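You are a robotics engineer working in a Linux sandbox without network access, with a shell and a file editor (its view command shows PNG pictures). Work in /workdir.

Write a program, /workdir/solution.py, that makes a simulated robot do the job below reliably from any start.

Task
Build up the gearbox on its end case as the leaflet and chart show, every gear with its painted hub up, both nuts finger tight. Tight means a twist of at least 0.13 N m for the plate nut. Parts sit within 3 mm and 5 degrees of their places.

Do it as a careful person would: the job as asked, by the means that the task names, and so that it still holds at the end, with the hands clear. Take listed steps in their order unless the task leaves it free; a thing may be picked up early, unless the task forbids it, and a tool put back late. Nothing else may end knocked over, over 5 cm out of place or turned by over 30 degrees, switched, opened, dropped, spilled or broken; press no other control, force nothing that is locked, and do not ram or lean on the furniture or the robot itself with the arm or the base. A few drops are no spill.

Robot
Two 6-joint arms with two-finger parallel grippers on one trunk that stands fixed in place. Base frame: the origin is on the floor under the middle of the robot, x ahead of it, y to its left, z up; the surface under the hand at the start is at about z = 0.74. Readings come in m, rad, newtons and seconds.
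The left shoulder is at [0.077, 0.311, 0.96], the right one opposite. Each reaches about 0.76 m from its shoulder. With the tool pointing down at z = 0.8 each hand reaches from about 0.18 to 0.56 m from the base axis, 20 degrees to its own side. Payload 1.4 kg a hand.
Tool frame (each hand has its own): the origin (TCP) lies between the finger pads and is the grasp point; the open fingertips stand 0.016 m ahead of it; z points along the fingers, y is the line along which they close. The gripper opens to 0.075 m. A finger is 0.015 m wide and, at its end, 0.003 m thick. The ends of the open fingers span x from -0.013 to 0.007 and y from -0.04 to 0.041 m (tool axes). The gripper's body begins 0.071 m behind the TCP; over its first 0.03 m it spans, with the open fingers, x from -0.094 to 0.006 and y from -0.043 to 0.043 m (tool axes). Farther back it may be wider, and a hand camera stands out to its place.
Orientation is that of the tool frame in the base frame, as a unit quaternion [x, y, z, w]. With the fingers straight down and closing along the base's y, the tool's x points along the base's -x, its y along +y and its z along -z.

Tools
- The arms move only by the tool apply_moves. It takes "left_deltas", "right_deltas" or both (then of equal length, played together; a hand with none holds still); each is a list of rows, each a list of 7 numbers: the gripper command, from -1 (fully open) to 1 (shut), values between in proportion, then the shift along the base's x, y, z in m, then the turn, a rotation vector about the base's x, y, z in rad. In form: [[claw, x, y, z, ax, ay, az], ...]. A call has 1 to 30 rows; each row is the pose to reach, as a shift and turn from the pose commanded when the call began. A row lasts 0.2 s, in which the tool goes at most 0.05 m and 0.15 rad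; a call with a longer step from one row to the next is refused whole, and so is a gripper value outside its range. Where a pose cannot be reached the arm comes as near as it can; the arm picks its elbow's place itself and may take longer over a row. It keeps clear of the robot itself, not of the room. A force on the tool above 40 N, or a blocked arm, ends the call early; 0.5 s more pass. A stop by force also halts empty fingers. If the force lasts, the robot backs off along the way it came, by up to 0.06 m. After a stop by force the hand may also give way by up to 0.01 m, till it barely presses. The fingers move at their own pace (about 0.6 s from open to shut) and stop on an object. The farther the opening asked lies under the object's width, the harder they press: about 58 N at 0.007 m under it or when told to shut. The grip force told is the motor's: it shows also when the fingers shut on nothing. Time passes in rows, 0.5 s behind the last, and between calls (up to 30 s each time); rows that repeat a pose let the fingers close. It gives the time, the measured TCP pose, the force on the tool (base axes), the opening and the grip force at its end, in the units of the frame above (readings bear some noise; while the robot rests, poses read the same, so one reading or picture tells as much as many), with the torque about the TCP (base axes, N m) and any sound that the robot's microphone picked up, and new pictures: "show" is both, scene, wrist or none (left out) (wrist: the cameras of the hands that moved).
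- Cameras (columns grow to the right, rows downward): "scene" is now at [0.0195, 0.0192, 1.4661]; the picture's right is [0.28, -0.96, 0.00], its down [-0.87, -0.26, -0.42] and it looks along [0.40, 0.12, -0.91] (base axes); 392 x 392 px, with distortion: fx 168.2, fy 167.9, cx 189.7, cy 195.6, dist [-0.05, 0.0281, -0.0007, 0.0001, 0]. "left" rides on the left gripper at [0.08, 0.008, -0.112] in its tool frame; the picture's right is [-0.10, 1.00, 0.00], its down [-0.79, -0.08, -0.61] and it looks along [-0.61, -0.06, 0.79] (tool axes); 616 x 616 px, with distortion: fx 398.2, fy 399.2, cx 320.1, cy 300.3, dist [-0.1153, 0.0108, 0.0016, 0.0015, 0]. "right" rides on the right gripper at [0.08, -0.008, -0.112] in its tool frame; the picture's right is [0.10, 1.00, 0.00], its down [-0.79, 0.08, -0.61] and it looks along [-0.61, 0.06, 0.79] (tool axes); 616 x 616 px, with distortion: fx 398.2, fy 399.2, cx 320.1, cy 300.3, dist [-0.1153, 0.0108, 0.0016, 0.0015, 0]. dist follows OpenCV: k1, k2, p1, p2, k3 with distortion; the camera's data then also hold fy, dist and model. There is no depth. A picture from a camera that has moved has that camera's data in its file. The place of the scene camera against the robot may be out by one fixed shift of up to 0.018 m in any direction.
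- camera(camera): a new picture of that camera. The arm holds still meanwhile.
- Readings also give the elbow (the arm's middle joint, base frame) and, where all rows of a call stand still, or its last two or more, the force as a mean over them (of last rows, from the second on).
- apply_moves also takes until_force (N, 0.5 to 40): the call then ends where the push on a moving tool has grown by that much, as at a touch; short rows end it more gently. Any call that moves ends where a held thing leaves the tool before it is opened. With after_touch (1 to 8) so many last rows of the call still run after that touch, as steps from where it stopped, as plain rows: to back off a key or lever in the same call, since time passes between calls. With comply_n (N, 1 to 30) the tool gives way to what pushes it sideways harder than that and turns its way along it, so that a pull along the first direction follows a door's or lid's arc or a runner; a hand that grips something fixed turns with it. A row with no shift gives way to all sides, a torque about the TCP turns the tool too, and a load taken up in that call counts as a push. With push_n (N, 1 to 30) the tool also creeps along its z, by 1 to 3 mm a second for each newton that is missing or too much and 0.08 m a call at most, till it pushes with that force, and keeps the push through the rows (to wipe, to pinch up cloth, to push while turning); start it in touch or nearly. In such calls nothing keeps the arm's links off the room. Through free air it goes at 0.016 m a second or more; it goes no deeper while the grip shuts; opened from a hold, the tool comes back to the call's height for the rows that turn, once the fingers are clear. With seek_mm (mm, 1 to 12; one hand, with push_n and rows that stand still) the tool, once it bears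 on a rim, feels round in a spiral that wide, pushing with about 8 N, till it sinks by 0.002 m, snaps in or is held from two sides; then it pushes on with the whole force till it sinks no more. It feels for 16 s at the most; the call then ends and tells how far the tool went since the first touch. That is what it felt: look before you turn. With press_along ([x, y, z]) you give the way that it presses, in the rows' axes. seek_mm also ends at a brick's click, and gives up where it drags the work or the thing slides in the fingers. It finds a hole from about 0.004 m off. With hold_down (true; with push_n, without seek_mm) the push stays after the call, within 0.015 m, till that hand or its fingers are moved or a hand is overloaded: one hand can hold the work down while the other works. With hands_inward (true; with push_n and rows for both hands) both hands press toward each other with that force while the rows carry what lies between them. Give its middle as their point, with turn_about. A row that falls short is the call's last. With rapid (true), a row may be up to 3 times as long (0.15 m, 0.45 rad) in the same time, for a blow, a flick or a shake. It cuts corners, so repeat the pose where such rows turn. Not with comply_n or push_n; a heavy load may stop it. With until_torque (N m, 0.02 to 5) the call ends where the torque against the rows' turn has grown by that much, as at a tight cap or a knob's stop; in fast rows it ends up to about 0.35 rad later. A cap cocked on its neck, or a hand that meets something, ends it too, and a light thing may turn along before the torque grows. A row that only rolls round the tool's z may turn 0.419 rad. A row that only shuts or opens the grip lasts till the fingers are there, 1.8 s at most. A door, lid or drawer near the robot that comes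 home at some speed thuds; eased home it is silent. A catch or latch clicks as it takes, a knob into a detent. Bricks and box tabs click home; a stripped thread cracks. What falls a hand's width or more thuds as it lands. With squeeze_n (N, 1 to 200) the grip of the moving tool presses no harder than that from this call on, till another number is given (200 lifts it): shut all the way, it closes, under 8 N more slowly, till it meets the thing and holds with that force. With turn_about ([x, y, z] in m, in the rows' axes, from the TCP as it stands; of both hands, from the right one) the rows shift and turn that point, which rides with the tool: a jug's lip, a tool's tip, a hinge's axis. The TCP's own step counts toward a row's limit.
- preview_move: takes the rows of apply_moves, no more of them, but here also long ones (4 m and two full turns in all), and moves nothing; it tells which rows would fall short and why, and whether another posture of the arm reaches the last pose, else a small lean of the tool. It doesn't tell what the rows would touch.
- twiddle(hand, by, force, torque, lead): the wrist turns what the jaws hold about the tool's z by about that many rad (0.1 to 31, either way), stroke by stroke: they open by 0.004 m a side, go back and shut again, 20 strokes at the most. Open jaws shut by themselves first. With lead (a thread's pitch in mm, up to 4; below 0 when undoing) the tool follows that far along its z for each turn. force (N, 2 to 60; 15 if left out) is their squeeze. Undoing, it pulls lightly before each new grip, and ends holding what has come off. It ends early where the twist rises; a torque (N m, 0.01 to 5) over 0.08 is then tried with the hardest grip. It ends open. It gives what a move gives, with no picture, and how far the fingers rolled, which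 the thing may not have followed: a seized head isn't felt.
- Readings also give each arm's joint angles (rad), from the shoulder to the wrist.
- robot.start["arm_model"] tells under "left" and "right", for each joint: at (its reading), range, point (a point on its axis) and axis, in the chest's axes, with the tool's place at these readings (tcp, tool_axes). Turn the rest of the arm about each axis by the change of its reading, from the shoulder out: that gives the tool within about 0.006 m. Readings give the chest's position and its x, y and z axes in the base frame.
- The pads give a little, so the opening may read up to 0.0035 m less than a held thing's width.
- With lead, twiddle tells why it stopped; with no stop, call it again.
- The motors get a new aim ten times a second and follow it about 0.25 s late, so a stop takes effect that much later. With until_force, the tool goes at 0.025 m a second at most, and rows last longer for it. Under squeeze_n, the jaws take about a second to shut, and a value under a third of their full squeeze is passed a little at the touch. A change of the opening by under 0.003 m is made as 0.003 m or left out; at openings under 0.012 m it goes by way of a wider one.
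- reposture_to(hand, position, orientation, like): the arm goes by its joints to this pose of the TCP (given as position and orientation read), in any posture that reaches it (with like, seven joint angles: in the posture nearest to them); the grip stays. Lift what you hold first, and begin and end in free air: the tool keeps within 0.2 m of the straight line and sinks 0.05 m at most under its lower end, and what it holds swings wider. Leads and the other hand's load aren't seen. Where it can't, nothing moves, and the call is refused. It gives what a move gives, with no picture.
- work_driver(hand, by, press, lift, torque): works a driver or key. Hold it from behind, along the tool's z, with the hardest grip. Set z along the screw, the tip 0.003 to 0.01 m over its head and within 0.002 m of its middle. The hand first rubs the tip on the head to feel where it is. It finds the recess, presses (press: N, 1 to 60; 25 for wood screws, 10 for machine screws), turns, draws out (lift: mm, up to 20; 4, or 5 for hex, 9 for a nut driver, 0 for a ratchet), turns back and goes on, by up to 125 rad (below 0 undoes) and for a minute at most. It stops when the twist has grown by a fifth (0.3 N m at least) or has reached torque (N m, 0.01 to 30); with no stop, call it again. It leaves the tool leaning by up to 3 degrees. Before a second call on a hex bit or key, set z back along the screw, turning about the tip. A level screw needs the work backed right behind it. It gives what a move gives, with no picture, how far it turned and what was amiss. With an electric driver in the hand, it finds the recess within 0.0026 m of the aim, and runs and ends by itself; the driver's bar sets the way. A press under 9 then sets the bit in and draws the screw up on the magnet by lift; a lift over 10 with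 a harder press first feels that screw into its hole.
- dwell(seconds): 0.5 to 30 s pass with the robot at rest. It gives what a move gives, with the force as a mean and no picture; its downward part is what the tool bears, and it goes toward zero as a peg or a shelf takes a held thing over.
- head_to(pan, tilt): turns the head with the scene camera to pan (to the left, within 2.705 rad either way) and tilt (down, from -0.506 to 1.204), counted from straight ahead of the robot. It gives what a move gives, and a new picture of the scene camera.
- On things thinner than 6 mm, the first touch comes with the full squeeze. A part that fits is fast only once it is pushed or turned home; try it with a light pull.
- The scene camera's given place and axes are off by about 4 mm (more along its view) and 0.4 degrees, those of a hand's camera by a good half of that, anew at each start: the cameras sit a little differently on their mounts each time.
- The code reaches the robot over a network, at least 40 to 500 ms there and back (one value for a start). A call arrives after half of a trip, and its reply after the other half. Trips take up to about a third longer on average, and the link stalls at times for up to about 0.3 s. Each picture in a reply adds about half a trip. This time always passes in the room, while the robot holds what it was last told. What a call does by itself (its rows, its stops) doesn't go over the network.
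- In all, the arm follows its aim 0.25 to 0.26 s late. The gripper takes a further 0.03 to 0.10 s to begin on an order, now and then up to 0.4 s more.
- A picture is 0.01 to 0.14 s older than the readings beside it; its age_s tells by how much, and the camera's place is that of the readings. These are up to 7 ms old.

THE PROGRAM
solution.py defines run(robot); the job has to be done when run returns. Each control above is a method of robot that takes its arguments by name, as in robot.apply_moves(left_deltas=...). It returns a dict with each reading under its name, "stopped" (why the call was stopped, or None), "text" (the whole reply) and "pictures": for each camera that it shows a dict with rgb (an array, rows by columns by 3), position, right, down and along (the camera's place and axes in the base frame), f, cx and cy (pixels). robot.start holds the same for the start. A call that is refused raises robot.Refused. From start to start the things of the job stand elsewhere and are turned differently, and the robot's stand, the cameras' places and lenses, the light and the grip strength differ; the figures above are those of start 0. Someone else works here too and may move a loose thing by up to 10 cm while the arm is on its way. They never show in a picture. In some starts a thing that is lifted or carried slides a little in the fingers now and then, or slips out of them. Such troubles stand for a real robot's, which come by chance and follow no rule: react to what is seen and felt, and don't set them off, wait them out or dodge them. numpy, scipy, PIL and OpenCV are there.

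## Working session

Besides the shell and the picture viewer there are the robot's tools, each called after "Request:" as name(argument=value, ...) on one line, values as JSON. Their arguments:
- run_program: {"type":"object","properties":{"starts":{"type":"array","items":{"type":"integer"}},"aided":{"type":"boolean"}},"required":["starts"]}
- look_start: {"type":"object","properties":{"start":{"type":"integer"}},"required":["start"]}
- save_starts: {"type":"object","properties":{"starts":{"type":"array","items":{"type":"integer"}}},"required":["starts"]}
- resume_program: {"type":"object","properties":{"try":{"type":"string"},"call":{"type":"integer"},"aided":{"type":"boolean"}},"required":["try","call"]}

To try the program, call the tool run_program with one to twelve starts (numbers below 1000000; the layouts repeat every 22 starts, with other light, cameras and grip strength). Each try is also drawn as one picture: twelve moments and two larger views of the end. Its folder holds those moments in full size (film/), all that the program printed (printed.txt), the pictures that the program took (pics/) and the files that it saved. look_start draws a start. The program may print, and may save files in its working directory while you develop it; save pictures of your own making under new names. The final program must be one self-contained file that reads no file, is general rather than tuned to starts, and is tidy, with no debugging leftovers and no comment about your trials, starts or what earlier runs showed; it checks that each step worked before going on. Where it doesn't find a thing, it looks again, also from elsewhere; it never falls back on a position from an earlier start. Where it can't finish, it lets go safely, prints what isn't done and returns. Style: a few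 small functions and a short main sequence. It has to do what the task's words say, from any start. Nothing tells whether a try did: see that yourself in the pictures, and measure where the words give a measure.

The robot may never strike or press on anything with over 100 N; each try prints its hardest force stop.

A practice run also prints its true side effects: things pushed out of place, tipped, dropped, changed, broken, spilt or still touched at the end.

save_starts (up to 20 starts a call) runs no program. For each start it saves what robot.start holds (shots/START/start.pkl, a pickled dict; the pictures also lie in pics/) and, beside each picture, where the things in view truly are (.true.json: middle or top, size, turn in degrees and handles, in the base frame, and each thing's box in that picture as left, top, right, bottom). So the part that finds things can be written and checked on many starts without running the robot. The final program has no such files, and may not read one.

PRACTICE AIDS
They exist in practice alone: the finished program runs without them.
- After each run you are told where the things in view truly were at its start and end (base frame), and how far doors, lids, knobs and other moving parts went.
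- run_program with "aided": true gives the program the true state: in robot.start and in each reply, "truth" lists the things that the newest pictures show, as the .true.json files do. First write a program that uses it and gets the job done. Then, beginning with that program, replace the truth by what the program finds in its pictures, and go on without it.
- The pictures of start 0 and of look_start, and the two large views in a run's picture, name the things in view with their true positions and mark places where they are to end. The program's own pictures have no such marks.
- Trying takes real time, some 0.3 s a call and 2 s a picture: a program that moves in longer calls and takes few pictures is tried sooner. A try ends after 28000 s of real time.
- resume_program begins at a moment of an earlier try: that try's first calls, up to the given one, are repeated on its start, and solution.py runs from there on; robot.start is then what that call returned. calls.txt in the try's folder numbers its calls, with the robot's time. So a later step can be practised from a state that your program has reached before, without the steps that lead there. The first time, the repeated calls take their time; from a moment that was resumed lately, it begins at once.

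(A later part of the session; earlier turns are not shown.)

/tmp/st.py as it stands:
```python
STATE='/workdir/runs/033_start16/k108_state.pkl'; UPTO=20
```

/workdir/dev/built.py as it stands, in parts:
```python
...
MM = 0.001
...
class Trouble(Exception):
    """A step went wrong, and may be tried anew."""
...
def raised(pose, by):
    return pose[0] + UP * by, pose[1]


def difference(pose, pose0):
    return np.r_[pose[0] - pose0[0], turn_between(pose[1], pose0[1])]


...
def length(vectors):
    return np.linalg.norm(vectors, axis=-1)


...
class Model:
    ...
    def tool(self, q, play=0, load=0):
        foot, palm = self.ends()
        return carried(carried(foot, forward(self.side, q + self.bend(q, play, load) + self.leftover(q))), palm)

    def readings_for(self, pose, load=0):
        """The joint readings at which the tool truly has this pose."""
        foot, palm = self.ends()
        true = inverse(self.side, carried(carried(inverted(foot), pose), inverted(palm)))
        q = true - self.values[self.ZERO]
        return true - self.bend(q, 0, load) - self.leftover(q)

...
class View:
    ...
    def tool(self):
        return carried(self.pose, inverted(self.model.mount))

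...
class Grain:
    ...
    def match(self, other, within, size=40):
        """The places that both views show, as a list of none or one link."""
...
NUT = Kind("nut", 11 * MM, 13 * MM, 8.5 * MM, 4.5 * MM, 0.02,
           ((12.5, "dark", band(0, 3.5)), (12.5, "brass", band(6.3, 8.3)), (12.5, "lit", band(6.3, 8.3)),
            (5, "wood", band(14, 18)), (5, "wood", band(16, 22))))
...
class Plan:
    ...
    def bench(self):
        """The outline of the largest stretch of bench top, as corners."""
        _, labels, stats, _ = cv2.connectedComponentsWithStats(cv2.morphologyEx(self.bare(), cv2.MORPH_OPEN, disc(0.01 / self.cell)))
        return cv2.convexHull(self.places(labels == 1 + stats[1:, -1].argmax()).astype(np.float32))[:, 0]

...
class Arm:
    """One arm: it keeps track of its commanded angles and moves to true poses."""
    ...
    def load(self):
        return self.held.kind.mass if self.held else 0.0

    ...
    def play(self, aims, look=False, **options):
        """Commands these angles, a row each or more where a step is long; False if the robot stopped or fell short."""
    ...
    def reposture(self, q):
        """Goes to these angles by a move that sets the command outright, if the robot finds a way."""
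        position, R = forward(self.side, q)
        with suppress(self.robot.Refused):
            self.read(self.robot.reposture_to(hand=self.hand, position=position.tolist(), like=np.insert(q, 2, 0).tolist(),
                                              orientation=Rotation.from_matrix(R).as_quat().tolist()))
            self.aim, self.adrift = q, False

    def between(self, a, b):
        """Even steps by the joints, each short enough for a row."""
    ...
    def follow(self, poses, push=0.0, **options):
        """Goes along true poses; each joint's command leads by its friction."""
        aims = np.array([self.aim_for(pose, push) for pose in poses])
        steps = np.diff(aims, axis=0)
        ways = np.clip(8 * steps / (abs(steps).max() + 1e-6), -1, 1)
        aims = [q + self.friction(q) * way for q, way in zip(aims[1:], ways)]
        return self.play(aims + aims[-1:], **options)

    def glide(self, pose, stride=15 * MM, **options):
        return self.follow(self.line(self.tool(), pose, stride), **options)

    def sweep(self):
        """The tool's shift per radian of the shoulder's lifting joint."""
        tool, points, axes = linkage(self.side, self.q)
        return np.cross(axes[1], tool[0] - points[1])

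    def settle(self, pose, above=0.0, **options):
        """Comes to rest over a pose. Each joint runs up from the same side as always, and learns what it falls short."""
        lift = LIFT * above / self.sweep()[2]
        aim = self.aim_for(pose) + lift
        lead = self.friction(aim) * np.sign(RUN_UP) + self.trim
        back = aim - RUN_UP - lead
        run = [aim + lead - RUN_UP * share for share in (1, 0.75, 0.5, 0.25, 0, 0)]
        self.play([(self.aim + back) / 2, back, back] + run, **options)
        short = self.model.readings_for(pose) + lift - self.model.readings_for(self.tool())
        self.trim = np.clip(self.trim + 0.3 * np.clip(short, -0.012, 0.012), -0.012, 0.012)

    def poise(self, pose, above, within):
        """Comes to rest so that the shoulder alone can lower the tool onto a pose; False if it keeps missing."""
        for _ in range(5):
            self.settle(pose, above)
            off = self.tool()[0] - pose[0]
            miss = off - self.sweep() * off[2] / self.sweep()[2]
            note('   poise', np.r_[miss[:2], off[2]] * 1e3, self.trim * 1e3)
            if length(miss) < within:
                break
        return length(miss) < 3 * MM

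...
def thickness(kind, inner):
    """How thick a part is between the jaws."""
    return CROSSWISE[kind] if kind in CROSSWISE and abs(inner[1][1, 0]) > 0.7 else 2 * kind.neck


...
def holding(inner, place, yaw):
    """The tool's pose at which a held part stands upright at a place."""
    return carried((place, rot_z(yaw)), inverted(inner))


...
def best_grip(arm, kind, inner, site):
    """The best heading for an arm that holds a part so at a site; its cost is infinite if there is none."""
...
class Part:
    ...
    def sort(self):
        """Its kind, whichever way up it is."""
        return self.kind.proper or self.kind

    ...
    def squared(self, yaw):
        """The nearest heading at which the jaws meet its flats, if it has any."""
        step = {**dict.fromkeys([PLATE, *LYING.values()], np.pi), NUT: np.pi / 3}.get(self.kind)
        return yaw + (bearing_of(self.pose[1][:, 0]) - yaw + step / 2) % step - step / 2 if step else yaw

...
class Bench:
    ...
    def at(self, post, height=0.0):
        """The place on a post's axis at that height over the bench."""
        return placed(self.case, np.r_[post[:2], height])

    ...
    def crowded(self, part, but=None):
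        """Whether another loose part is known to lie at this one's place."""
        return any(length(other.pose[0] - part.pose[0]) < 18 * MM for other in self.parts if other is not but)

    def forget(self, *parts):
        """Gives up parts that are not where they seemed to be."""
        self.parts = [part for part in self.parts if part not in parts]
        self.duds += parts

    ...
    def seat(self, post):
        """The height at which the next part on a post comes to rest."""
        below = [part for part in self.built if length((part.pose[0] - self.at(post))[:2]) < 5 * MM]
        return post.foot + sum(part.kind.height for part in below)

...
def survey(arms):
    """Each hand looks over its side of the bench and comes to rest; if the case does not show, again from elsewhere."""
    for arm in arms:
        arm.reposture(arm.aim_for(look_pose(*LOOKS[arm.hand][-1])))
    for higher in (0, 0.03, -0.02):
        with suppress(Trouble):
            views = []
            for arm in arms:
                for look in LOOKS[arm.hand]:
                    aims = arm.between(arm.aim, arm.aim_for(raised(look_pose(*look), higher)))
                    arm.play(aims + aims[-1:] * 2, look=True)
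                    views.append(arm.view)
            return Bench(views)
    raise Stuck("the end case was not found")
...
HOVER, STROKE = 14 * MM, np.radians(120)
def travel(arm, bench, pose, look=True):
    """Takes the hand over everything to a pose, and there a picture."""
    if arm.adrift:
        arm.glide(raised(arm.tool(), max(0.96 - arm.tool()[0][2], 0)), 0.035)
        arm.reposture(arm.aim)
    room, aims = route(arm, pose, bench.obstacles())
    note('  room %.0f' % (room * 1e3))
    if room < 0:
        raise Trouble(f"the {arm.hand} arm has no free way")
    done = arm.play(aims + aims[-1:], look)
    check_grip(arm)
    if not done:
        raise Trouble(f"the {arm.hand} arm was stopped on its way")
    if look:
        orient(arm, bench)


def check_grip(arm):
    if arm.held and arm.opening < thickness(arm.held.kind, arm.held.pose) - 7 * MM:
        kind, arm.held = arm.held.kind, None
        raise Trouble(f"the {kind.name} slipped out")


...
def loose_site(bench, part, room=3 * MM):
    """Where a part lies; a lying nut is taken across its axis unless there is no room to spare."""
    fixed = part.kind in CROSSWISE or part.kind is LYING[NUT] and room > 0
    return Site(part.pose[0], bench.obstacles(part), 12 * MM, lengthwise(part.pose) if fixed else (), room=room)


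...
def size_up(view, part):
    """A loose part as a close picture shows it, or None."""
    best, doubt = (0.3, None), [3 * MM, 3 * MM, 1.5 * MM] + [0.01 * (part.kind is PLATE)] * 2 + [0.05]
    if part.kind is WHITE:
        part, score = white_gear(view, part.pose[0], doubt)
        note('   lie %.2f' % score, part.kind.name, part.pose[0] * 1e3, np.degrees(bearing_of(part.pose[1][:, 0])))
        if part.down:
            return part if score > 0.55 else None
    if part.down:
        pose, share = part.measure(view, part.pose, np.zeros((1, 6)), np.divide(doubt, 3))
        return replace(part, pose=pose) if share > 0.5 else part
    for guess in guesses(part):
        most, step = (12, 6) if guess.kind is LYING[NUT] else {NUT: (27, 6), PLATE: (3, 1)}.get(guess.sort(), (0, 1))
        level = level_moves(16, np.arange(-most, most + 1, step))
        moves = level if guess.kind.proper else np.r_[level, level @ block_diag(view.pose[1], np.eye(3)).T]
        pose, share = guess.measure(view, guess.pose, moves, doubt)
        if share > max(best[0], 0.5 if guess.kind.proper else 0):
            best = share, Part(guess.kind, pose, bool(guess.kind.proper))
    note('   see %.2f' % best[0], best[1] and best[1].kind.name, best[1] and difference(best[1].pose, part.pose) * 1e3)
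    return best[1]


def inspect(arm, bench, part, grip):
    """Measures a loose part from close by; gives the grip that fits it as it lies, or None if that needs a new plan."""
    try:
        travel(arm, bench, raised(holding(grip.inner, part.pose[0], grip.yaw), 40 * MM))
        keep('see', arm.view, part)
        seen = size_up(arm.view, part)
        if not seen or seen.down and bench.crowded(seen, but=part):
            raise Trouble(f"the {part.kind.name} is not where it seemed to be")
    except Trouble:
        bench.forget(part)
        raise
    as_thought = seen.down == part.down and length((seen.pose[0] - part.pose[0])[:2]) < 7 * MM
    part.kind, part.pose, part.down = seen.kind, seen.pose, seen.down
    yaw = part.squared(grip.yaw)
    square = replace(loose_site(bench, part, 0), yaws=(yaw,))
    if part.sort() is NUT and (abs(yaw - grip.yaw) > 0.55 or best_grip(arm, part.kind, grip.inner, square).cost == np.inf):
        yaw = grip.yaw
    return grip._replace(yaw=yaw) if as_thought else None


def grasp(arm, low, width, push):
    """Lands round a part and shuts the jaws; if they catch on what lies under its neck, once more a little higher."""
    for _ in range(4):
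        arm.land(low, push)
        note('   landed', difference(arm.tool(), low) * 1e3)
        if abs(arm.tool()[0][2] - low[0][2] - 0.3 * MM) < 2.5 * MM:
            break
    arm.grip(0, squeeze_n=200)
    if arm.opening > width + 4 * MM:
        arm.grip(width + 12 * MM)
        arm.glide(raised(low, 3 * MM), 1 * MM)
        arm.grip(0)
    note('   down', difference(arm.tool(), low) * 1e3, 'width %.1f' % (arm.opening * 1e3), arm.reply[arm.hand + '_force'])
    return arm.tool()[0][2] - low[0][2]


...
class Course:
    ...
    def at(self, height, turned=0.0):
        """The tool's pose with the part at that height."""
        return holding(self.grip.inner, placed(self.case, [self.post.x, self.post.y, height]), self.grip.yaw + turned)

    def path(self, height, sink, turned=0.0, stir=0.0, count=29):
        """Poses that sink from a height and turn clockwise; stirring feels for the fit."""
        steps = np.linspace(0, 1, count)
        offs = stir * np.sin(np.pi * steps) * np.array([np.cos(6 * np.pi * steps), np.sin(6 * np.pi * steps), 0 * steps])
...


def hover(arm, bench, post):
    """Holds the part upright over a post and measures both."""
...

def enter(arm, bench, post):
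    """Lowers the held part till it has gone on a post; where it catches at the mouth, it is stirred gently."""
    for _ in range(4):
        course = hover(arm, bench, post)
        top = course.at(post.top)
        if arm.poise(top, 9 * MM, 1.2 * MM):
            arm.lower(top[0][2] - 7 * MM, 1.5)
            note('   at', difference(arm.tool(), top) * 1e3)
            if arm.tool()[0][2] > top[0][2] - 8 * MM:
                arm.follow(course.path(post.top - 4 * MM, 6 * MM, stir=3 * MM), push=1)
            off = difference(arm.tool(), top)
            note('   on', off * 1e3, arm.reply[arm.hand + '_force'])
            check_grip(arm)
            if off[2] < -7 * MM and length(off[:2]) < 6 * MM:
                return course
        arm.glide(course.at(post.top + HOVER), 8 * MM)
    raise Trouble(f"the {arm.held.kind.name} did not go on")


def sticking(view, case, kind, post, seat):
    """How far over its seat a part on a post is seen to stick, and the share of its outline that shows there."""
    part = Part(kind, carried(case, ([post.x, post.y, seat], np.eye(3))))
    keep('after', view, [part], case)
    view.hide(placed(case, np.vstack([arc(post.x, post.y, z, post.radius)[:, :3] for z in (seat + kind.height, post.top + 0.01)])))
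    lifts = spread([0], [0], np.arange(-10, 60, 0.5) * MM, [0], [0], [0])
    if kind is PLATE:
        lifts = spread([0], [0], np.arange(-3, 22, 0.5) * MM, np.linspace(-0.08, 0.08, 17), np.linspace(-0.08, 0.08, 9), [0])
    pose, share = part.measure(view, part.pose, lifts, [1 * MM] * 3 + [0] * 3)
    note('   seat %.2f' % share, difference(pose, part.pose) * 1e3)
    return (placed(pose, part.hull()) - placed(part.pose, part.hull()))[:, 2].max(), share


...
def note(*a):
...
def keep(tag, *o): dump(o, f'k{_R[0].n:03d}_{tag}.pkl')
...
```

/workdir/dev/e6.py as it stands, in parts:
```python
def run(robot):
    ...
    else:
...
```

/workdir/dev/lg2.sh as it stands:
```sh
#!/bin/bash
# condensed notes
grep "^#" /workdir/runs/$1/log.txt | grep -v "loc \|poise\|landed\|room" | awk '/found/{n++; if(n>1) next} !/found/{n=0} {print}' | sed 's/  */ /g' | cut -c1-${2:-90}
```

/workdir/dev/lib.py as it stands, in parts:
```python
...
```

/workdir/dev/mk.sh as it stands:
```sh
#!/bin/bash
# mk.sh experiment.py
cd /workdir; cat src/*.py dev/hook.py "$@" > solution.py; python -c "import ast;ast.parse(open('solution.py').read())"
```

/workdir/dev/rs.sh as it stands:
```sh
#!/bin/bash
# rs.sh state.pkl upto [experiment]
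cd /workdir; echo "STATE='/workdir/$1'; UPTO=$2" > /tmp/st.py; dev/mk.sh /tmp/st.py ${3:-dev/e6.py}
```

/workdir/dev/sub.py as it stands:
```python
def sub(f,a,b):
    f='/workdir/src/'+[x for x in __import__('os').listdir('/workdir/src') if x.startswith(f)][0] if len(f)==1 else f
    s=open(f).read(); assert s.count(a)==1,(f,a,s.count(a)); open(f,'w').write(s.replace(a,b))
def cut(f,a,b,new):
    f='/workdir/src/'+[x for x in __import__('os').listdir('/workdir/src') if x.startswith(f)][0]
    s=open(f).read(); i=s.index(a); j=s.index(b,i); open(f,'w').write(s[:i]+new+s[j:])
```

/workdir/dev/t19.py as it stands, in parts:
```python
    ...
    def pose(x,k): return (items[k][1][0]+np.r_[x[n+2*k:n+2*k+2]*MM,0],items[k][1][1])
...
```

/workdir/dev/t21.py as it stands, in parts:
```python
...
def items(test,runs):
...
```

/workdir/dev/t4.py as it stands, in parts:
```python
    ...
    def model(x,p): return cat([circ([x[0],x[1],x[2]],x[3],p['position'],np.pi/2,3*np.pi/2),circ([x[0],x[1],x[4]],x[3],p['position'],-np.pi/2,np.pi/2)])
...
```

```bash
cd /workdir && grep -A12 "^59 204" runs/036_start35/log.txt | grep "^#" | grep -v "loc \|room" | cut -c1-120; grep -B4 -A14 "^418 " runs/053_start68/log.txt | cut -c1-150; python dev/ov.py 2 300 1 runs/053_start68/k41[789]_see.pkl; python - <<'E'
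import pickle,glob
import numpy as np
for f in sorted(glob.glob('/workdir/shots/*/start.pkl'),key=lambda f:int(f.split('/')[-2])):
    s=pickle.load(open(f,'rb')); print(f.split('/')[-2],np.round(s['left_position'],2),np.round(s['left_joint angles'],2),np.round(s['right_position'],2))
E
```

```text
# Trying again: the red gear slipped out
#    found red gear 0.00 [765.5 -32. ]
#   room 20
417 1220.4 apply_moves {'left_deltas': 16, 'show': 'wrist'} None []
#    loc 6 [-0.2 -0.   0.   0.1  0.5 -0. ]
#    see 0.32 plate [ 0.6  0.2  0.5 -3.1  2.7 -2.8]
418 1223.9 apply_moves {'left_deltas': 5, 'show': 'none'} None []
419 1225.9 apply_moves {'left_deltas': 7, 'show': 'none'} None ['the left forearm leant on something, up to 5 N']
#    landed [  4.1  -1.7   6.  -19.  -15.3  10.4]
420 1227.2 apply_moves {'left_deltas': 3, 'show': 'none'} None ['the left forearm leant on something, up to 5 N']
421 1229.5 apply_moves {'left_deltas': 8, 'show': 'none'} None ['the left forearm leant on something, up to 8 N']
#    landed [-0.5  0.9  7.5 -2.9  0.1  5.4]
422 1230.5 apply_moves {'left_deltas': 2, 'show': 'none'} None ['the left forearm leant on something, up to 8 N']
423 1232.8 apply_moves {'left_deltas': 8, 'show': 'none'} None ['the left forearm leant on something, up to 7 N']
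#    landed [ 0.1 -1.3  7.1 -6.8 -5.5  1.5]
424 1233.8 apply_moves {'left_deltas': 2, 'show': 'none'} None ['the left forearm leant on something, up to 8 N']
425 1235.9 apply_moves {'left_deltas': 7, 'show': 'none'} None ['the left forearm leant on something, up to 7 N']
#    landed [-0.9 -0.9  6.4 -5.7 -3.9  0.6]
426 1237.3 apply_moves {'left_deltas': 3, 'show': 'none', 'squeeze_n': 200} None ['the left forearm leant on something, up to 7 N']
#    down [-1.2 -0.7  5.7 -4.5 -2.3  0.6] width 0.0 [-0.9, 1.3, 2.9]
427 1238.8 apply_moves {'left_deltas': 3, 'show': 'none'} None ['the left forearm leant on something, up to 8 N']
0 [0.26 0.46 1.03] [-0.56  0.08  0.    1.55  1.51  1.58 -0.55] [ 0.25 -0.11  1.03]
1 [0.31 0.3  1.03] [ 0.01  0.08  0.    1.56  1.5   1.58 -0.01] [ 0.27 -0.19  1.03]
2 [0.31 0.3  1.03] [ 0.01  0.08  0.    1.56  1.5   1.58 -0.01] [ 0.31 -0.25  1.03]
3 [0.31 0.3  1.03] [ 0.    0.08  0.    1.54  1.52  1.58 -0.01] [ 0.29 -0.17  1.03]
4 [0.28 0.45 1.03] [-0.51  0.11  0.    1.52  1.5   1.58 -0.5 ] [ 0.3  -0.15  1.03]
5 [0.31 0.3  1.02] [ 0.01  0.08  0.    1.57  1.49  1.58 -0.01] [ 0.29 -0.15  1.03]
6 [0.26 0.46 1.03] [-0.58  0.1   0.    1.53  1.5   1.57 -0.58] [ 0.26 -0.1   1.03]
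7 [0.26 0.47 1.03] [-0.6   0.1   0.    1.54  1.5   1.58 -0.59] [ 0.25 -0.12  1.03]
8 [0.31 0.3  1.03] [ 0.01  0.08  0.    1.56  1.5   1.58 -0.01] [ 0.31 -0.24  1.03]
9 [0.31 0.3  1.03] [ 0.    0.08  0.    1.56  1.5   1.58 -0.01] [ 0.28 -0.18  1.03]
10 [0.27 0.46 1.03] [-0.56  0.09  0.    1.53  1.5   1.58 -0.55] [ 0.3  -0.16  1.03]
11 [0.31 0.3  1.03] [ 0.01  0.08  0.    1.56  1.5   1.58 -0.01] [ 0.32 -0.23  1.03]
12 [0.27 0.46 1.03] [-0.55  0.11  0.    1.52  1.51  1.58 -0.54] [ 0.3  -0.16  1.03]
13 [0.29 0.17 1.03] [0.44 0.12 0.   1.5  1.52 1.57 0.44] [ 0.4  -0.3   0.88]
14 [0.31 0.3  1.03] [ 0.    0.08  0.    1.55  1.5   1.58 -0.01] [ 0.24 -0.12  1.03]
15 [0.23 0.5  1.03] [-0.73  0.09  0.    1.55  1.5   1.58 -0.72] [ 0.4  -0.3   0.88]
16 [0.24 0.48 1.03] [-0.66  0.07  0.    1.56  1.5   1.58 -0.65] [ 0.4  -0.3   0.88]
17 [0.28 0.18 1.03] [0.43 0.08 0.   1.55 1.52 1.58 0.41] [ 0.4  -0.3   0.88]
18 [0.29 0.16 1.03] [0.47 0.16 0.   1.46 1.52 1.56 0.46] [ 0.26 -0.1   1.03]
19 [0.24 0.12 1.03] [0.67 0.09 0.   1.53 1.52 1.56 0.66] [ 0.25 -0.12  1.03]
```

View /workdir/pics/m.png

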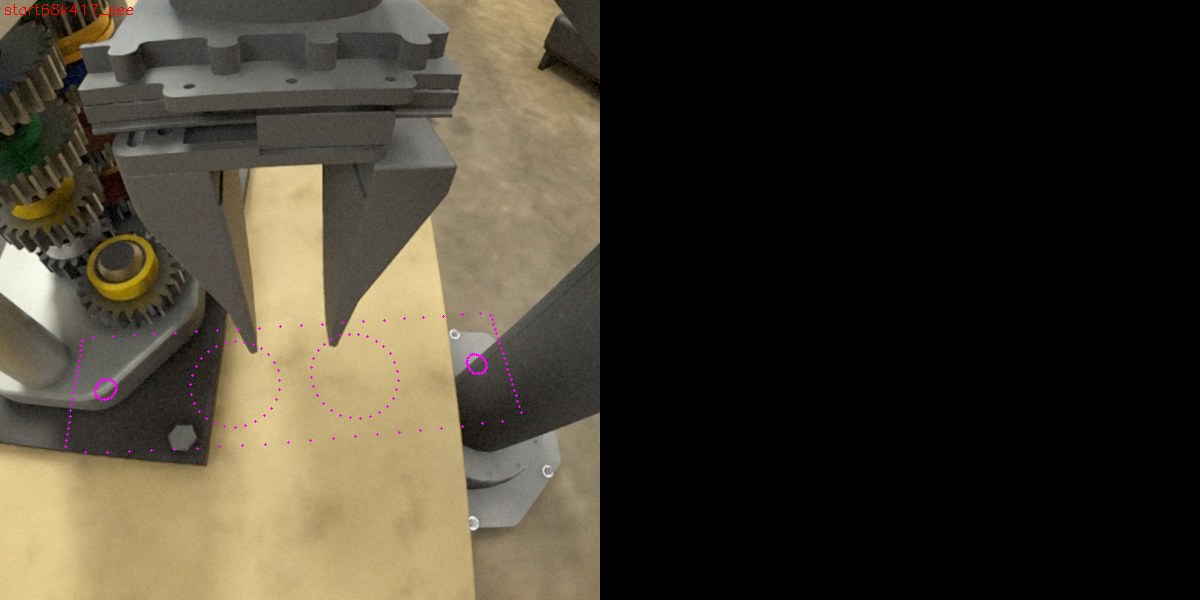

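Request:
save_starts(starts=[72])

```text
shots/72: start.pkl, pics/000_scene.true.json, pics/000_right.true.json, pics/000_left.true.json
```

```bash
cd /workdir && python - <<'E'
import pickle,glob,cv2
import numpy as np
s=pickle.load(open('shots/72/start.pkl','rb')); print(s['text'][:900])
cv2.imwrite('pics/m.png',np.hstack([cv2.resize(s['pictures']['scene']['rgb'],(616,616)),s['pictures']['left']['rgb']])[...,::-1])
E
grep -h "^[12] " runs/0[3-5]*/log.txt | grep -c reposture; grep -H "force on the tool passed" runs/0[3-5]*/log.txt | sed 's/{.*} / /' | cut -c1-140; python - <<'E'
import glob,re,collections
import numpy as np
D=collections.defaultdict(list)
for f in sorted(glob.glob('/workdir/runs/04[2-9]*/log.txt')+glob.glob('/workdir/runs/053*/log.txt')):
    last=None
    for l in open(f):
        m=re.match(r'#\s+see ([\d.]+) (.*?) \[',l)
        if m: last=m.group(2),float(m.group(1))
        elif l.startswith(('#    held','#    stand')) and last: D[last[0]].append(last[1]); last=None
for k,v in D.items(): print(k,len(v),sorted(v)[:6])
E
```

```text
t: 0.0
left_position: [0.3973, 0.3, 0.8837]
left_orientation: [0.008, 1.0, 0.006, 0.003]
left_force: [-0.7, 0.2, -0.2]
left_ft_torque: [0.03, -0.02, -0.01]
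left_gripper_width: 0.0751
left_grip_force: 0.1
left_joint angles: [0.007, 0.463, 0.0, 1.635, 1.035, 1.583, -0.01]
left_elbow: [0.198, 0.2992, 1.1959]
right_position: [0.3964, -0.3032, 0.8839]
right_orientation: [-0.004, 1.0, -0.006, 0.002]
right_force: [0.4, -0.9, -0.1]
right_ft_torque: [0.0, -0.01, -0.01]
right_gripper_width: 0.0751
right_grip_force: 0.1
right_joint angles: [-0.002, 0.463, 0.0, 1.637, 1.038, 1.583, -0.009]
right_elbow: [0.198, -0.3, 1.1961]
chest position: [-0.0001, -0.0, 0.9599]
chest axes: [[1.0, 0.0, 0.0], [0.0, 1.0, 0.0], [0.0, 0.0, 1.0]]
head pan, tilt: [0.246, 1.08]
211
runs/032_start15/log.txt:186 507.1 apply_moves  stopped in row 1 (left hand): the force on the tool passed its limit at 40 N (the readings a
runs/035_start24/log.txt:527 1452.3 apply_moves  stopped in row 18 (right hand): the force on the tool passed its limit at 44 N (the reading
runs/035_start24/log.txt:536 1478.7 apply_moves  stopped in row 18 (right hand): the force on the tool passed its limit at 42 N (the reading
runs/035_start24/log.txt:549 1517.1 apply_moves  stopped in row 18 (right hand): the force on the tool passed its limit at 45 N (the reading
runs/035_start24/log.txt:554 1530.4 apply_moves  stopped in row 18 (right hand): the force on the tool passed its limit at 40 N (the reading
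runs/035_start24/log.txt:559 1543.9 apply_moves  stopped in row 18 (right hand): the force on the tool passed its limit at 40 N (the reading
runs/035_start24/log.txt:564 1557.4 apply_moves  stopped in row 18 (right hand): the force on the tool passed its limit at 50 N (the reading
runs/035_start24/log.txt:577 1598.1 apply_moves  stopped in row 18 (right hand): the force on the tool passed its limit at 43 N (the reading
runs/035_start24/log.txt:582 1612.2 apply_moves  stopped in row 18 (right hand): the force on the tool passed its limit at 43 N (the reading
runs/035_start24/log.txt:595 1651.5 apply_moves  stopped in row 18 (right hand): the force on the tool passed its limit at 42 N (the reading
runs/036_start32/log.txt:390 1119.4 apply_moves  stopped in row 1 (left hand): the force on the tool passed its limit at 40 N (the readings 
runs/049_start58/log.txt:377 1051.8 apply_moves  stopped in row 1 (left hand): the force on the tool passed its limit at 40 N (the readings 
runs/053_start72/log.txt:1 1.5 reposture_to  stopped (left hand): the force on the tool passed its limit at 47 N (the readings are from afte
yellow gear 71 [0.86, 0.9, 0.9, 0.92, 0.92, 0.94]
red gear 40 [0.98, 0.98, 0.98, 0.98, 0.98, 0.98]
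white gear 40 [0.78, 0.78, 0.81, 0.83, 0.83, 0.84]
brass hub 95 [0.79, 0.81, 0.83, 0.83, 0.83, 0.84]
sleeve 199 [0.71, 0.73, 0.73, 0.78, 0.78, 0.8]
orange gear 35 [0.95, 0.97, 0.97, 0.98, 1.0, 1.0]
blue gear 73 [0.83, 0.87, 0.89, 0.9, 0.9, 0.9]
green gear 69 [0.87, 0.89, 0.95, 0.97, 0.97, 0.97]
bearing 97 [0.68, 0.71, 0.72, 0.72, 0.78, 0.78]
plate 60 [0.64, 0.65, 0.65, 0.65, 0.66, 0.72]
nut 101 [0.61, 0.61, 0.62, 0.67, 0.68, 0.68]
```

View /workdir/pics/m.png

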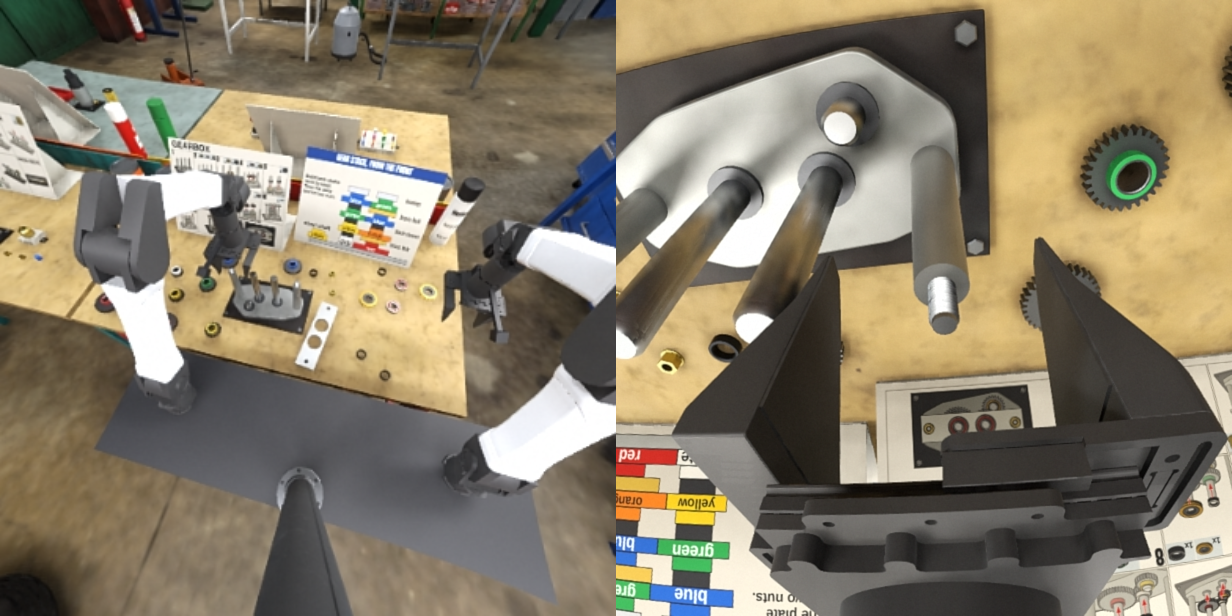

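```bash
cd /workdir/dev && python - <<'E'
from sub import *
sub('e','''            self.aim, self.adrift = q, False

''','''            self.adrift = bool(self.reply["stopped"])
            self.aim = self.q if self.adrift else q

''')
sub('e','''    def sweep(self):''','''    def rise_to(self, height):
        self.glide(raised(self.tool(), max(height - self.tool()[0][2], 0)), 35 * MM)

    def sweep(self):''')
sub('e','''            if length(miss) < within:
                break
        return length(miss) < 3 * MM''','''            if length(miss) < within or self.adrift:
                break
        return length(miss) < 3 * MM and not self.adrift''')
sub('e','''        self.play([(self.aim + back) / 2, back, back] + run, **options)
        short = self.model.readings_for(pose) + lift - self.model.readings_for(self.tool())
        self.trim = np.clip(self.trim + 0.3 * np.clip(short, -0.012, 0.012), -0.012, 0.012)
''','''        if self.play([(self.aim + back) / 2, back, back] + run, **options):
            short = self.model.readings_for(pose) + lift - self.model.readings_for(self.tool())
            self.trim = np.clip(self.trim + 0.3 * np.clip(short, -0.012, 0.012), -0.012, 0.012)
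''')
sub('g','''    for arm in arms:
        arm.reposture(''','''    for arm in arms:
        arm.rise_to(1.02)
        arm.reposture(''')
sub('h','''        arm.glide(raised(arm.tool(), max(0.96 - arm.tool()[0][2], 0)), 0.035)
''','''        arm.rise_to(0.96)
''')
sub('h','''def check_grip(arm):
    if arm.held and arm.opening < thickness(arm.held.kind, arm.held.pose) - 7 * MM:
''','''def slipped(arm):
    return arm.held and arm.opening < thickness(arm.held.kind, arm.held.pose) - 7 * MM


def check_grip(arm):
    if slipped(arm):
''')
sub('h','(0.3, None)','(0.45, None)')
cut('h','def inspect(','def grasp(','''def look_closely(bench, part, grip):
    """A loose part as it is seen from over a grip."""
    try:
        travel(grip.arm, bench, raised(holding(grip.inner, part.pose[0], grip.yaw), 40 * MM))
        keep('see', grip.arm.view, part)
        seen = size_up(grip.arm.view, part)
        if not seen or seen.down and bench.crowded(seen, but=part):
            raise Trouble(f"the {part.kind.name} is not where it seemed to be")
        return seen
    except Trouble:
        bench.forget(part)
        raise


def inspect(bench, part, grip):
    """Measures a loose part from close by; gives the grip that fits it as it lies, or None if that needs a new plan."""
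    for _ in range(3):
        seen = look_closely(bench, part, grip)
        fell, moved = seen.down != part.down, length((seen.pose[0] - part.pose[0])[:2]) > 7 * MM
        part.kind, part.pose, part.down = seen.kind, seen.pose, seen.down
        yaw = part.squared(grip.yaw)
        fits = best_grip(grip.arm, part.kind, grip.inner, replace(loose_site(bench, part, 0), yaws=(yaw,))).cost < np.inf
        if part.sort() is not NUT or fits and abs(yaw - grip.yaw) < 0.55:
            grip = grip._replace(yaw=yaw)
        if fell or moved and not fits:
            break
        if not moved:
            return grip
    return None


''')
sub('h','inspect(arm, bench, part, grip)','inspect(bench, part, grip)')
cut('i','def enter(','def sticking(','''def enter(arm, bench, post):
    """Lowers the held part till it has gone on a post; where it catches at the mouth, it is stirred gently."""
    for _ in range(4):
        course = hover(arm, bench, post)
        top = course.at(post.top)
        if arm.poise(top, 9 * MM, 1.2 * MM) and arm.lower(top[0][2] - 7 * MM, 1.5) and arm.tool()[0][2] > top[0][2] - 8 * MM:
            note('   at', difference(arm.tool(), top) * 1e3)
            arm.follow(course.path(post.top - 4 * MM, 6 * MM, stir=3 * MM), push=1)
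        off = difference(arm.tool(), top)
        note('   on', off * 1e3, arm.reply[arm.hand + '_force'])
        if slipped(arm):
            return find_on_post(course, bench)
        if off[2] < -7 * MM and length(off[:2]) < 6 * MM:
            return course
        arm.glide(course.at(post.top + HOVER), 8 * MM)
    raise Trouble(f"the {arm.held.kind.name} did not go on")


def find_on_post(course, bench):
    """After a slip over a post, the course still holds if the part is seen to have dropped onto it."""
    arm, post = course.grip.arm, course.post
    kind, arm.held = arm.held.kind, None
    travel(arm, bench, course.at(post.top + HOVER), look=False)
    arm.gap = 2 * kind.neck + 6 * MM
    arm.settle(course.at(post.top + HOVER), look=True)
    if sticking(arm.view, course.case, kind, post, bench.seat(post))[1] < 0.5:
        raise Trouble(f"the {kind.name} slipped out")
    return course


''')
E
cd /workdir; grep -B3 -A3 "^377 " runs/049_start58/log.txt | cut -c1-130; cat > dev/e13.py <<'E'
_lower=Arm.lower
def lower(self,h,push,**k):
    r=_lower(self,h+6*MM if push==1.5 else h,0.3 if push==1.5 else push,**k)
    if push==1.5:
        g=self.gap; self.grip(self.opening+8*MM); self.gap=0; note('LETGO',self.held.kind.name)
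        held,self.held=self.held,None; self.glide(raised(self.tool(),12*MM)); self.held=held; self.adrift=True; return False
    return r
Arm.lower=lower
E
cat dev/e6.py >> dev/e13.py; ls runs/053_start68/k*state.pkl | tail -5;  ls runs/053_start78/k*state.pkl | tail -3
```

```text
#    press [-2.5 -0.9  5.8  2.5  3.6 -0.2] [-0.5, 0.2, 9.4]
376 1050.9 apply_moves {'left_deltas': 3, 'show': 'none'} None []
#    press [-3.1 -0.9  5.2  2.2  6.  -3.6] [-0.2, 0.1, 9.9]
377 1051.8 apply_moves {'left_deltas': 3, 'show': 'none'} stopped in row 1 (left hand): the force on the tool passed its limit at 
#    press [-1.9 -0.   4.7  1.   2.5 -4.4] [0.3, 0.4, -0.1]
378 1053.4 apply_moves {'left_deltas': 4, 'show': 'none'} None []
379 1056.4 apply_moves {'left_deltas': 11, 'show': 'none'} None []
runs/053_start68/k250_state.pkl
runs/053_start68/k273_state.pkl
runs/053_start68/k289_state.pkl
runs/053_start68/k312_state.pkl
runs/053_start68/k485_state.pkl
runs/053_start78/k361_state.pkl
runs/053_start78/k391_state.pkl
runs/053_start78/k421_state.pkl
```

```bash
cd /workdir && dev/rs.sh runs/053_start78/k391_state.pkl 18
```

```text
(no output)
```

Request:
resume_program(try="053_start78", call=391)

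```text
start 78: the program ran to its end; ended at 1088 s after 51 calls; force stops 0; side effects: none; picture: runs/055_start78/film.png
truly, at the start (base frame, m): eighteen tooth gear middle [0.677, 0.44, 0.75], turned 159.0 degrees; forty tooth gear middle [0.6, 0.575, 0.75], turned -150.0 degrees; twenty-three tooth gear middle [0.498, 0.594, 0.75], turned -15.0 degrees; spacer sleeve middle [0.34, 0.027, 0.745], turned -87.0 degrees; synchro hub middle [0.397, -0.037, 0.745], turned 171.0 degrees; twenty-three tooth gear middle [0.39, 0.318, 0.75], turned -128.0 degrees; thirty-five tooth gear middle [0.386, 0.425, 0.75], turned 40.0 degrees; spacer sleeve middle [0.489, -0.348, 0.745], turned -17.0 degrees; twenty-seven tooth gear middle [0.415, 0.596, 0.75], turned 105.0 degrees; thirty-one tooth gear middle [0.513, 0.457, 0.75], turned 102.0 degrees; spacer sleeve middle [0.356, -0.313, 0.745], turned 142.0 degrees; synchro hub middle [0.599, -0.182, 0.745], turned -156.0 degrees; thirty-one tooth gear middle [0.658, 0.302, 0.75], turned 116.0 degrees; twenty-seven tooth gear middle [0.509, 0.367, 0.75], turned -171.0 degrees; sealed bearing middle [0.526, -0.036, 0.746], turned -170.0 degrees; sealed bearing middle [0.446, -0.226, 0.746], turned -158.0 degrees
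truly, at the end (base frame, m): eighteen tooth gear middle [0.5, 0.189, 0.78], turned 139.0 degrees; forty tooth gear middle [0.5, 0.131, 0.78], turned -169.0 degrees; twenty-three tooth gear middle [0.465, 0.21, 0.78], turned -56.0 degrees; synchro hub middle [0.5, 0.131, 0.795], turned 140.0 degrees; twenty-three tooth gear middle [0.5, 0.189, 0.81], turned -146.0 degrees; thirty-five tooth gear middle [0.5, 0.13, 0.81], turned 14.0 degrees; twenty-seven tooth gear middle [0.5, 0.131, 0.87], turned 42.0 degrees; thirty-one tooth gear middle [0.5, 0.131, 0.84], turned 71.0 degrees; synchro hub middle [0.5, 0.131, 0.855], turned -121.0 degrees; thirty-one tooth gear middle [0.5, 0.189, 0.87], turned 94.0 degrees; twenty-seven tooth gear middle [0.5, 0.189, 0.84], turned 150.0 degrees; sealed bearing middle [0.5, 0.131, 0.886], turned -155.0 degrees; sealed bearing middle [0.5, 0.189, 0.886], turned -111.0 degrees; bearing plate middle [0.5, 0.16, 0.888], turned 90.0 degrees; plate nut middle [0.413, -0.155, 0.747], turned -44.0 degrees
built 18 t 1088.2
```

```bash
cd /workdir && dev/lg2.sh $(ls -t runs | head -1) 100 | grep -v press; dev/rs.sh runs/053_start68/k312_state.pkl 18
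```

```text
# > plate left True cost 2.5 [35. 6.] [610.9 22.6]
# see 0.83 plate [ 9.1 -0.6 1.5 4.9 -10.2 -20.7]
# > plate left False cost 0.7 [44. 4.8] [620. 22.]
# see 0.81 plate [-11.6 -2.1 -1.9 -3.4 7.3 7.3]
# see 0.80 plate [ 0. 1.5 -0.8 -0.6 2.8 -0.5]
# down [-0. -1.1 -0.5 1.6 -2.6 2.9] width 13.8 [-3.4, 2.8, 1.5]
# stand plate [447. -42.9 758.3] [ 44.2 -67.5]
# > plate left True cost 1.1 [ 25. -67.6] [448.4 -50.3]
# see 0.73 plate [ 4.5 -2.1 -0.7 -4.7 -3.4 0.7]
# down [-2.1 -1.4 0.1 0.7 5.5 2.6] width 13.9 [-1.7, 2.6, 0.8]
# held 0.76 [-1.7 -0.1 -0.8 -1.9 -2.3 2.8]
# case 0.71 [-4. 1.1 0.7 3. 1.2 -1.5]
# on [-0.6 -1.4 -9.9 0.7 23.6 2.6] [-3.7, 2.0, -3.4]
# seat 0.70 [ 0.4 -0.1 0.4 -0. 0. 0. ]
# case 0.57 [-2.8 0.3 0.9 0.9 3.6 -0.1]
# seat 0.64 [-0.2 -0.2 -0.3 -0. 0. 0. ]
```

Request:
resume_program(try="053_start68", call=312)

```text
start 68: the program ran to its end; ended at 996 s after 74 calls; force stops 0; side effects: none; picture: runs/056_start68/film.png
truly, at the start (base frame, m): eighteen tooth gear middle [0.667, 0.381, 0.75], turned -109.0 degrees; forty tooth gear middle [0.604, 0.468, 0.75], turned -90.0 degrees; twenty-three tooth gear middle [0.479, 0.456, 0.75], turned 66.0 degrees; twenty-three tooth gear middle [0.365, 0.173, 0.75], turned -6.0 degrees; thirty-five tooth gear middle [0.394, 0.353, 0.75], turned 41.0 degrees; spacer sleeve middle [0.351, -0.268, 0.745], turned -160.0 degrees; spacer sleeve middle [0.472, -0.351, 0.745], turned 68.0 degrees; twenty-seven tooth gear middle [0.357, 0.456, 0.75], turned 75.0 degrees; thirty-one tooth gear middle [0.556, 0.362, 0.75], turned 88.0 degrees; spacer sleeve middle [0.341, -0.051, 0.745], turned 70.0 degrees; synchro hub middle [0.633, -0.268, 0.745], turned -98.0 degrees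; thirty-one tooth gear middle [0.687, 0.209, 0.75], turned -39.0 degrees; twenty-seven tooth gear middle [0.578, 0.244, 0.75], turned 155.0 degrees; sealed bearing middle [0.409, -0.352, 0.746], turned 149.0 degrees; sealed bearing middle [0.45, -0.23, 0.746], turned 84.0 degrees; bearing plate middle [0.467, -0.133, 0.745], turned 11.0 degrees
truly, at the end (base frame, m): eighteen tooth gear middle [0.5, 0.089, 0.78], turned -126.0 degrees; forty tooth gear middle [0.5, 0.031, 0.78], turned -101.0 degrees; twenty-three tooth gear middle [0.465, 0.109, 0.78], turned 29.0 degrees; synchro hub middle [0.5, 0.031, 0.795], turned -132.0 degrees; twenty-three tooth gear middle [0.5, 0.089, 0.81], turned 9.0 degrees; thirty-five tooth gear middle [0.5, 0.031, 0.81], turned 32.0 degrees; spacer sleeve middle [0.5, 0.089, 0.825], turned -136.0 degrees; twenty-seven tooth gear middle [0.5, 0.031, 0.87], turned 19.0 degrees; thirty-one tooth gear middle [0.5, 0.031, 0.84], turned 72.0 degrees; spacer sleeve middle [0.5, 0.089, 0.795], turned 112.0 degrees; synchro hub middle [0.5, 0.03, 0.855], turned -56.0 degrees; thirty-one tooth gear middle [0.5, 0.089, 0.87], turned -58.0 degrees; twenty-seven tooth gear middle [0.5, 0.089, 0.84], turned 135.0 degrees; sealed bearing middle [0.5, 0.089, 0.886], turned -160.0 degrees; sealed bearing middle [0.5, 0.031, 0.886], turned 112.0 degrees; bearing plate middle [0.5, 0.06, 0.888], turned 90.0 degrees
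  ! 12 stopped in row 7 (left hand): the held thing left the tool; the commanded pose is now the 
Trying again: the plate slipped out
  ! 28 stopped in row 6 (left hand): the held thing left the tool; the commanded pose is now the 
Trying again: the plate slipped out
built 18 t 995.5
```

```bash
cd /workdir && dev/lg2.sh $(ls -t runs | head -1) 100 | grep -v press | head -30
```

```text
# > plate left True cost 2.2 [ 30. -81.] [ 451.3 -142.6]
# see 0.85 plate [ 0.5 -0.3 -0.6 -5.1 -1.1 18.6]
# down [-0.7 0.7 1. 0.7 6.3 1.4] width 13.7 [-4.3, 3.3, 1.9]
# Trying again: the plate slipped out
# found plate 0.82 [ 436.8 -126.1 740. ]
# > plate left True cost 1.4 [ 30. -81.] [ 436.8 -126.1]
# see 0.84 plate [ 1.9 0. -0.5 -7.7 -1. 0.8]
# down [-0.4 -0.2 0.3 -2.6 4.4 2.5] width 13.7 [-1.4, 3.1, 1.1]
# Trying again: the plate slipped out
# found plate 0.80 [ 435.4 -126. 740. ]
# > plate left True cost 1.7 [ 25. -81.] [ 435.4 -126. ]
# see 0.88 plate [ 2.1 0.5 -0.2 -7.8 -0.7 1.4]
# down [-1.7 0.4 -2.7 1.8 6.9 3.9] width 13.9 [-2.0, 1.9, 0.0]
# held 0.77 [-0.7 -0.2 0.1 7.7 -6.2 -7.1]
# case 0.71 [-0.2 -0.8 0.2 -0.8 1.2 0.9]
# at [-0.8 -0.6 -1.6 -1.7 5.2 -2.4]
# on [ 0.5 1.7 -11.4 2.4 1.3 3.4] [3.8, -2.1, 0.3]
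# seat 0.69 [ 0.1 1. -0.2 0. -0. -0. ]
# case 0.44 [-0.2 0.3 -0.1 1.1 0.3 -0.2]
# seat 0.70 [ 0.3 -0.2 -0.4 0. 0. -0. ]
```

```bash
cd /workdir && ls runs/053_start71/k*state.pkl | tr '\n' ' ' | sed 's/runs.053_start71.//g'; dev/rs.sh $(ls runs/053_start71/k*state.pkl | head -1) 18 dev/e13.py
```

```text
k018_state.pkl k032_state.pkl k045_state.pkl k069_state.pkl k081_state.pkl k094_state.pkl k106_state.pkl k119_state.pkl k149_state.pkl k178_state.pkl k191_state.pkl k204_state.pkl k233_state.pkl k262_state.pkl k275_state.pkl k288_state.pkl k316_state.pkl k347_state.pkl k397_state.pkl k518_state.pkl k675_state.pkl 
```

Request:
resume_program(try="053_start71", call=18)

```text
start 71: the program ran to its end; ended at 1793 s after 570 calls; force stops 0; side effects: none; picture: runs/057_start71/film.png
truly, at the start (base frame, m): eighteen tooth gear middle [0.666, 0.542, 0.75], turned 30.0 degrees; forty tooth gear middle [0.592, 0.655, 0.75], turned -43.0 degrees; twenty-three tooth gear middle [0.472, 0.578, 0.75], turned -64.0 degrees; spacer sleeve middle [0.371, 0.046, 0.745], turned -57.0 degrees; synchro hub middle [0.389, -0.131, 0.745], turned -151.0 degrees; twenty-three tooth gear middle [0.412, 0.355, 0.75], turned 179.0 degrees; thirty-five tooth gear middle [0.411, 0.46, 0.75], turned -72.0 degrees; spacer sleeve middle [0.414, -0.368, 0.745], turned 43.0 degrees; spacer sleeve middle [0.709, -0.2, 0.745], turned -138.0 degrees; twenty-seven tooth gear middle [0.381, 0.562, 0.75], turned -51.0 degrees; thirty-one tooth gear middle [0.6, 0.446, 0.75], turned 69.0 degrees; spacer sleeve middle [0.705, -0.311, 0.745], turned 179.0 degrees; synchro hub middle [0.358, -0.293, 0.745], turned -141.0 degrees; thirty-one tooth gear middle [0.673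, 0.335, 0.75], turned -18.0 degrees; twenty-seven tooth gear middle [0.544, 0.362, 0.75], turned 179.0 degrees; sealed bearing middle [0.588, -0.151, 0.746], turned -78.0 degrees
truly, at the end (base frame, m): eighteen tooth gear middle [0.5, 0.189, 0.78], turned -79.0 degrees; forty tooth gear middle [0.5, 0.131, 0.78], turned -79.0 degrees; twenty-three tooth gear middle [0.465, 0.209, 0.78], turned -96.0 degrees; spacer sleeve middle [0.371, 0.046, 0.745], turned -57.0 degrees; synchro hub middle [0.389, -0.131, 0.745], turned -151.0 degrees; twenty-three tooth gear middle [0.412, 0.355, 0.75], turned 179.0 degrees; thirty-five tooth gear middle [0.411, 0.46, 0.75], turned -72.0 degrees; spacer sleeve middle [0.414, -0.368, 0.745], turned 43.0 degrees; spacer sleeve middle [0.709, -0.2, 0.745], turned -138.0 degrees; twenty-seven tooth gear middle [0.381, 0.562, 0.75], turned -51.0 degrees; thirty-one tooth gear middle [0.6, 0.446, 0.75], turned 69.0 degrees; spacer sleeve middle [0.705, -0.311, 0.745], turned 179.0 degrees; synchro hub middle [0.358, -0.293, 0.745], turned -141.0 degrees; thirty-one tooth gear middle [0.673, 0.335, 0.75], turned -18.0 degrees; twenty-seven tooth gear middle [0.544, 0.362, 0.75], turned 179.0 degrees; sealed bearing middle [0.588, -0.151, 0.746], turned -78.0 degrees
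LETGO yellow gear
  ! 43 ['heard: thud']
LETGO red gear
  ! 72 ['heard: thud']
LETGO white gear
  ! 73 stopped in row 2 (left hand): the held thing left the tool; the commanded pose is now the 
Trying again: the white gear slipped out
Trying again: the white gear is not where it seemed to be
Trying again: the lying white gear was not gripped well
Trying again: the white gear is not where it seemed to be
Trying again: the white gear is not where it seemed to be
Trying again: the white gear is not where it seemed to be
Trying again: the white gear is not where it seemed to be
Trying again: the white gear is not where it seemed to be
Trying again: the white gear is not where it seemed to be
Trying again: the white gear is not where it seemed to be
Trying again: the white gear is not where it seemed to be
Trying again: the lying white gear was not gripped well
Trying again: the lying white gear was not gripped well
Trying again: the white gear is not where it seemed to be
Trying again: the lying white gear was not gripped well
Trying again: the lying white gear was not gripped well
Trying again: the white gear is not where it seemed to be
Trying again: the white gear is not where it seemed to be
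Trying again: the white gear is not where it seemed to be
Trying again: the white gear is not where it seemed to be
Trying again: the white gear is not where it seemed to be
STUCK the white gear cannot be brought to its place
built 2 t 1792.5
```

```bash
cd /workdir && dev/lg2.sh $(ls -t runs | head -1) 60 | grep "LETGO\|seat\|Try\|STUCK" | head -70
```

```text
# LETGO yellow gear
# seat 1.00 [ 0. 0.1 0. -0. 0. 0. ]
# seat 0.54 [-0.1 -0.8 0.8 0. -0. -0. ]
# LETGO red gear
# seat 1.00 [ 1.9 -0.5 0.9 0. 0. 0. ]
# seat 1.00 [ 1.8 0.1 1.2 -0. 0. 0. ]
# LETGO white gear
# seat 0.35 [ 0.6 0.5 -0.1 -0. 0. 0. ]
# Trying again: the white gear slipped out
# Trying again: the white gear is not where it seemed to be
# Trying again: the lying white gear was not gripped well
# Trying again: the white gear is not where it seemed to be
# Trying again: the white gear is not where it seemed to be
# Trying again: the white gear is not where it seemed to be
# Trying again: the white gear is not where it seemed to be
# Trying again: the white gear is not where it seemed to be
# Trying again: the white gear is not where it seemed to be
# Trying again: the white gear is not where it seemed to be
# Trying again: the white gear is not where it seemed to be
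# Trying again: the lying white gear was not gripped well
# Trying again: the lying white gear was not gripped well
# Trying again: the white gear is not where it seemed to be
# Trying again: the lying white gear was not gripped well
# Trying again: the lying white gear was not gripped well
# Trying again: the white gear is not where it seemed to be
# Trying again: the white gear is not where it seemed to be
# Trying again: the white gear is not where it seemed to be
# Trying again: the white gear is not where it seemed to be
# Trying again: the white gear is not where it seemed to be
# STUCK the white gear cannot be brought to its place
```

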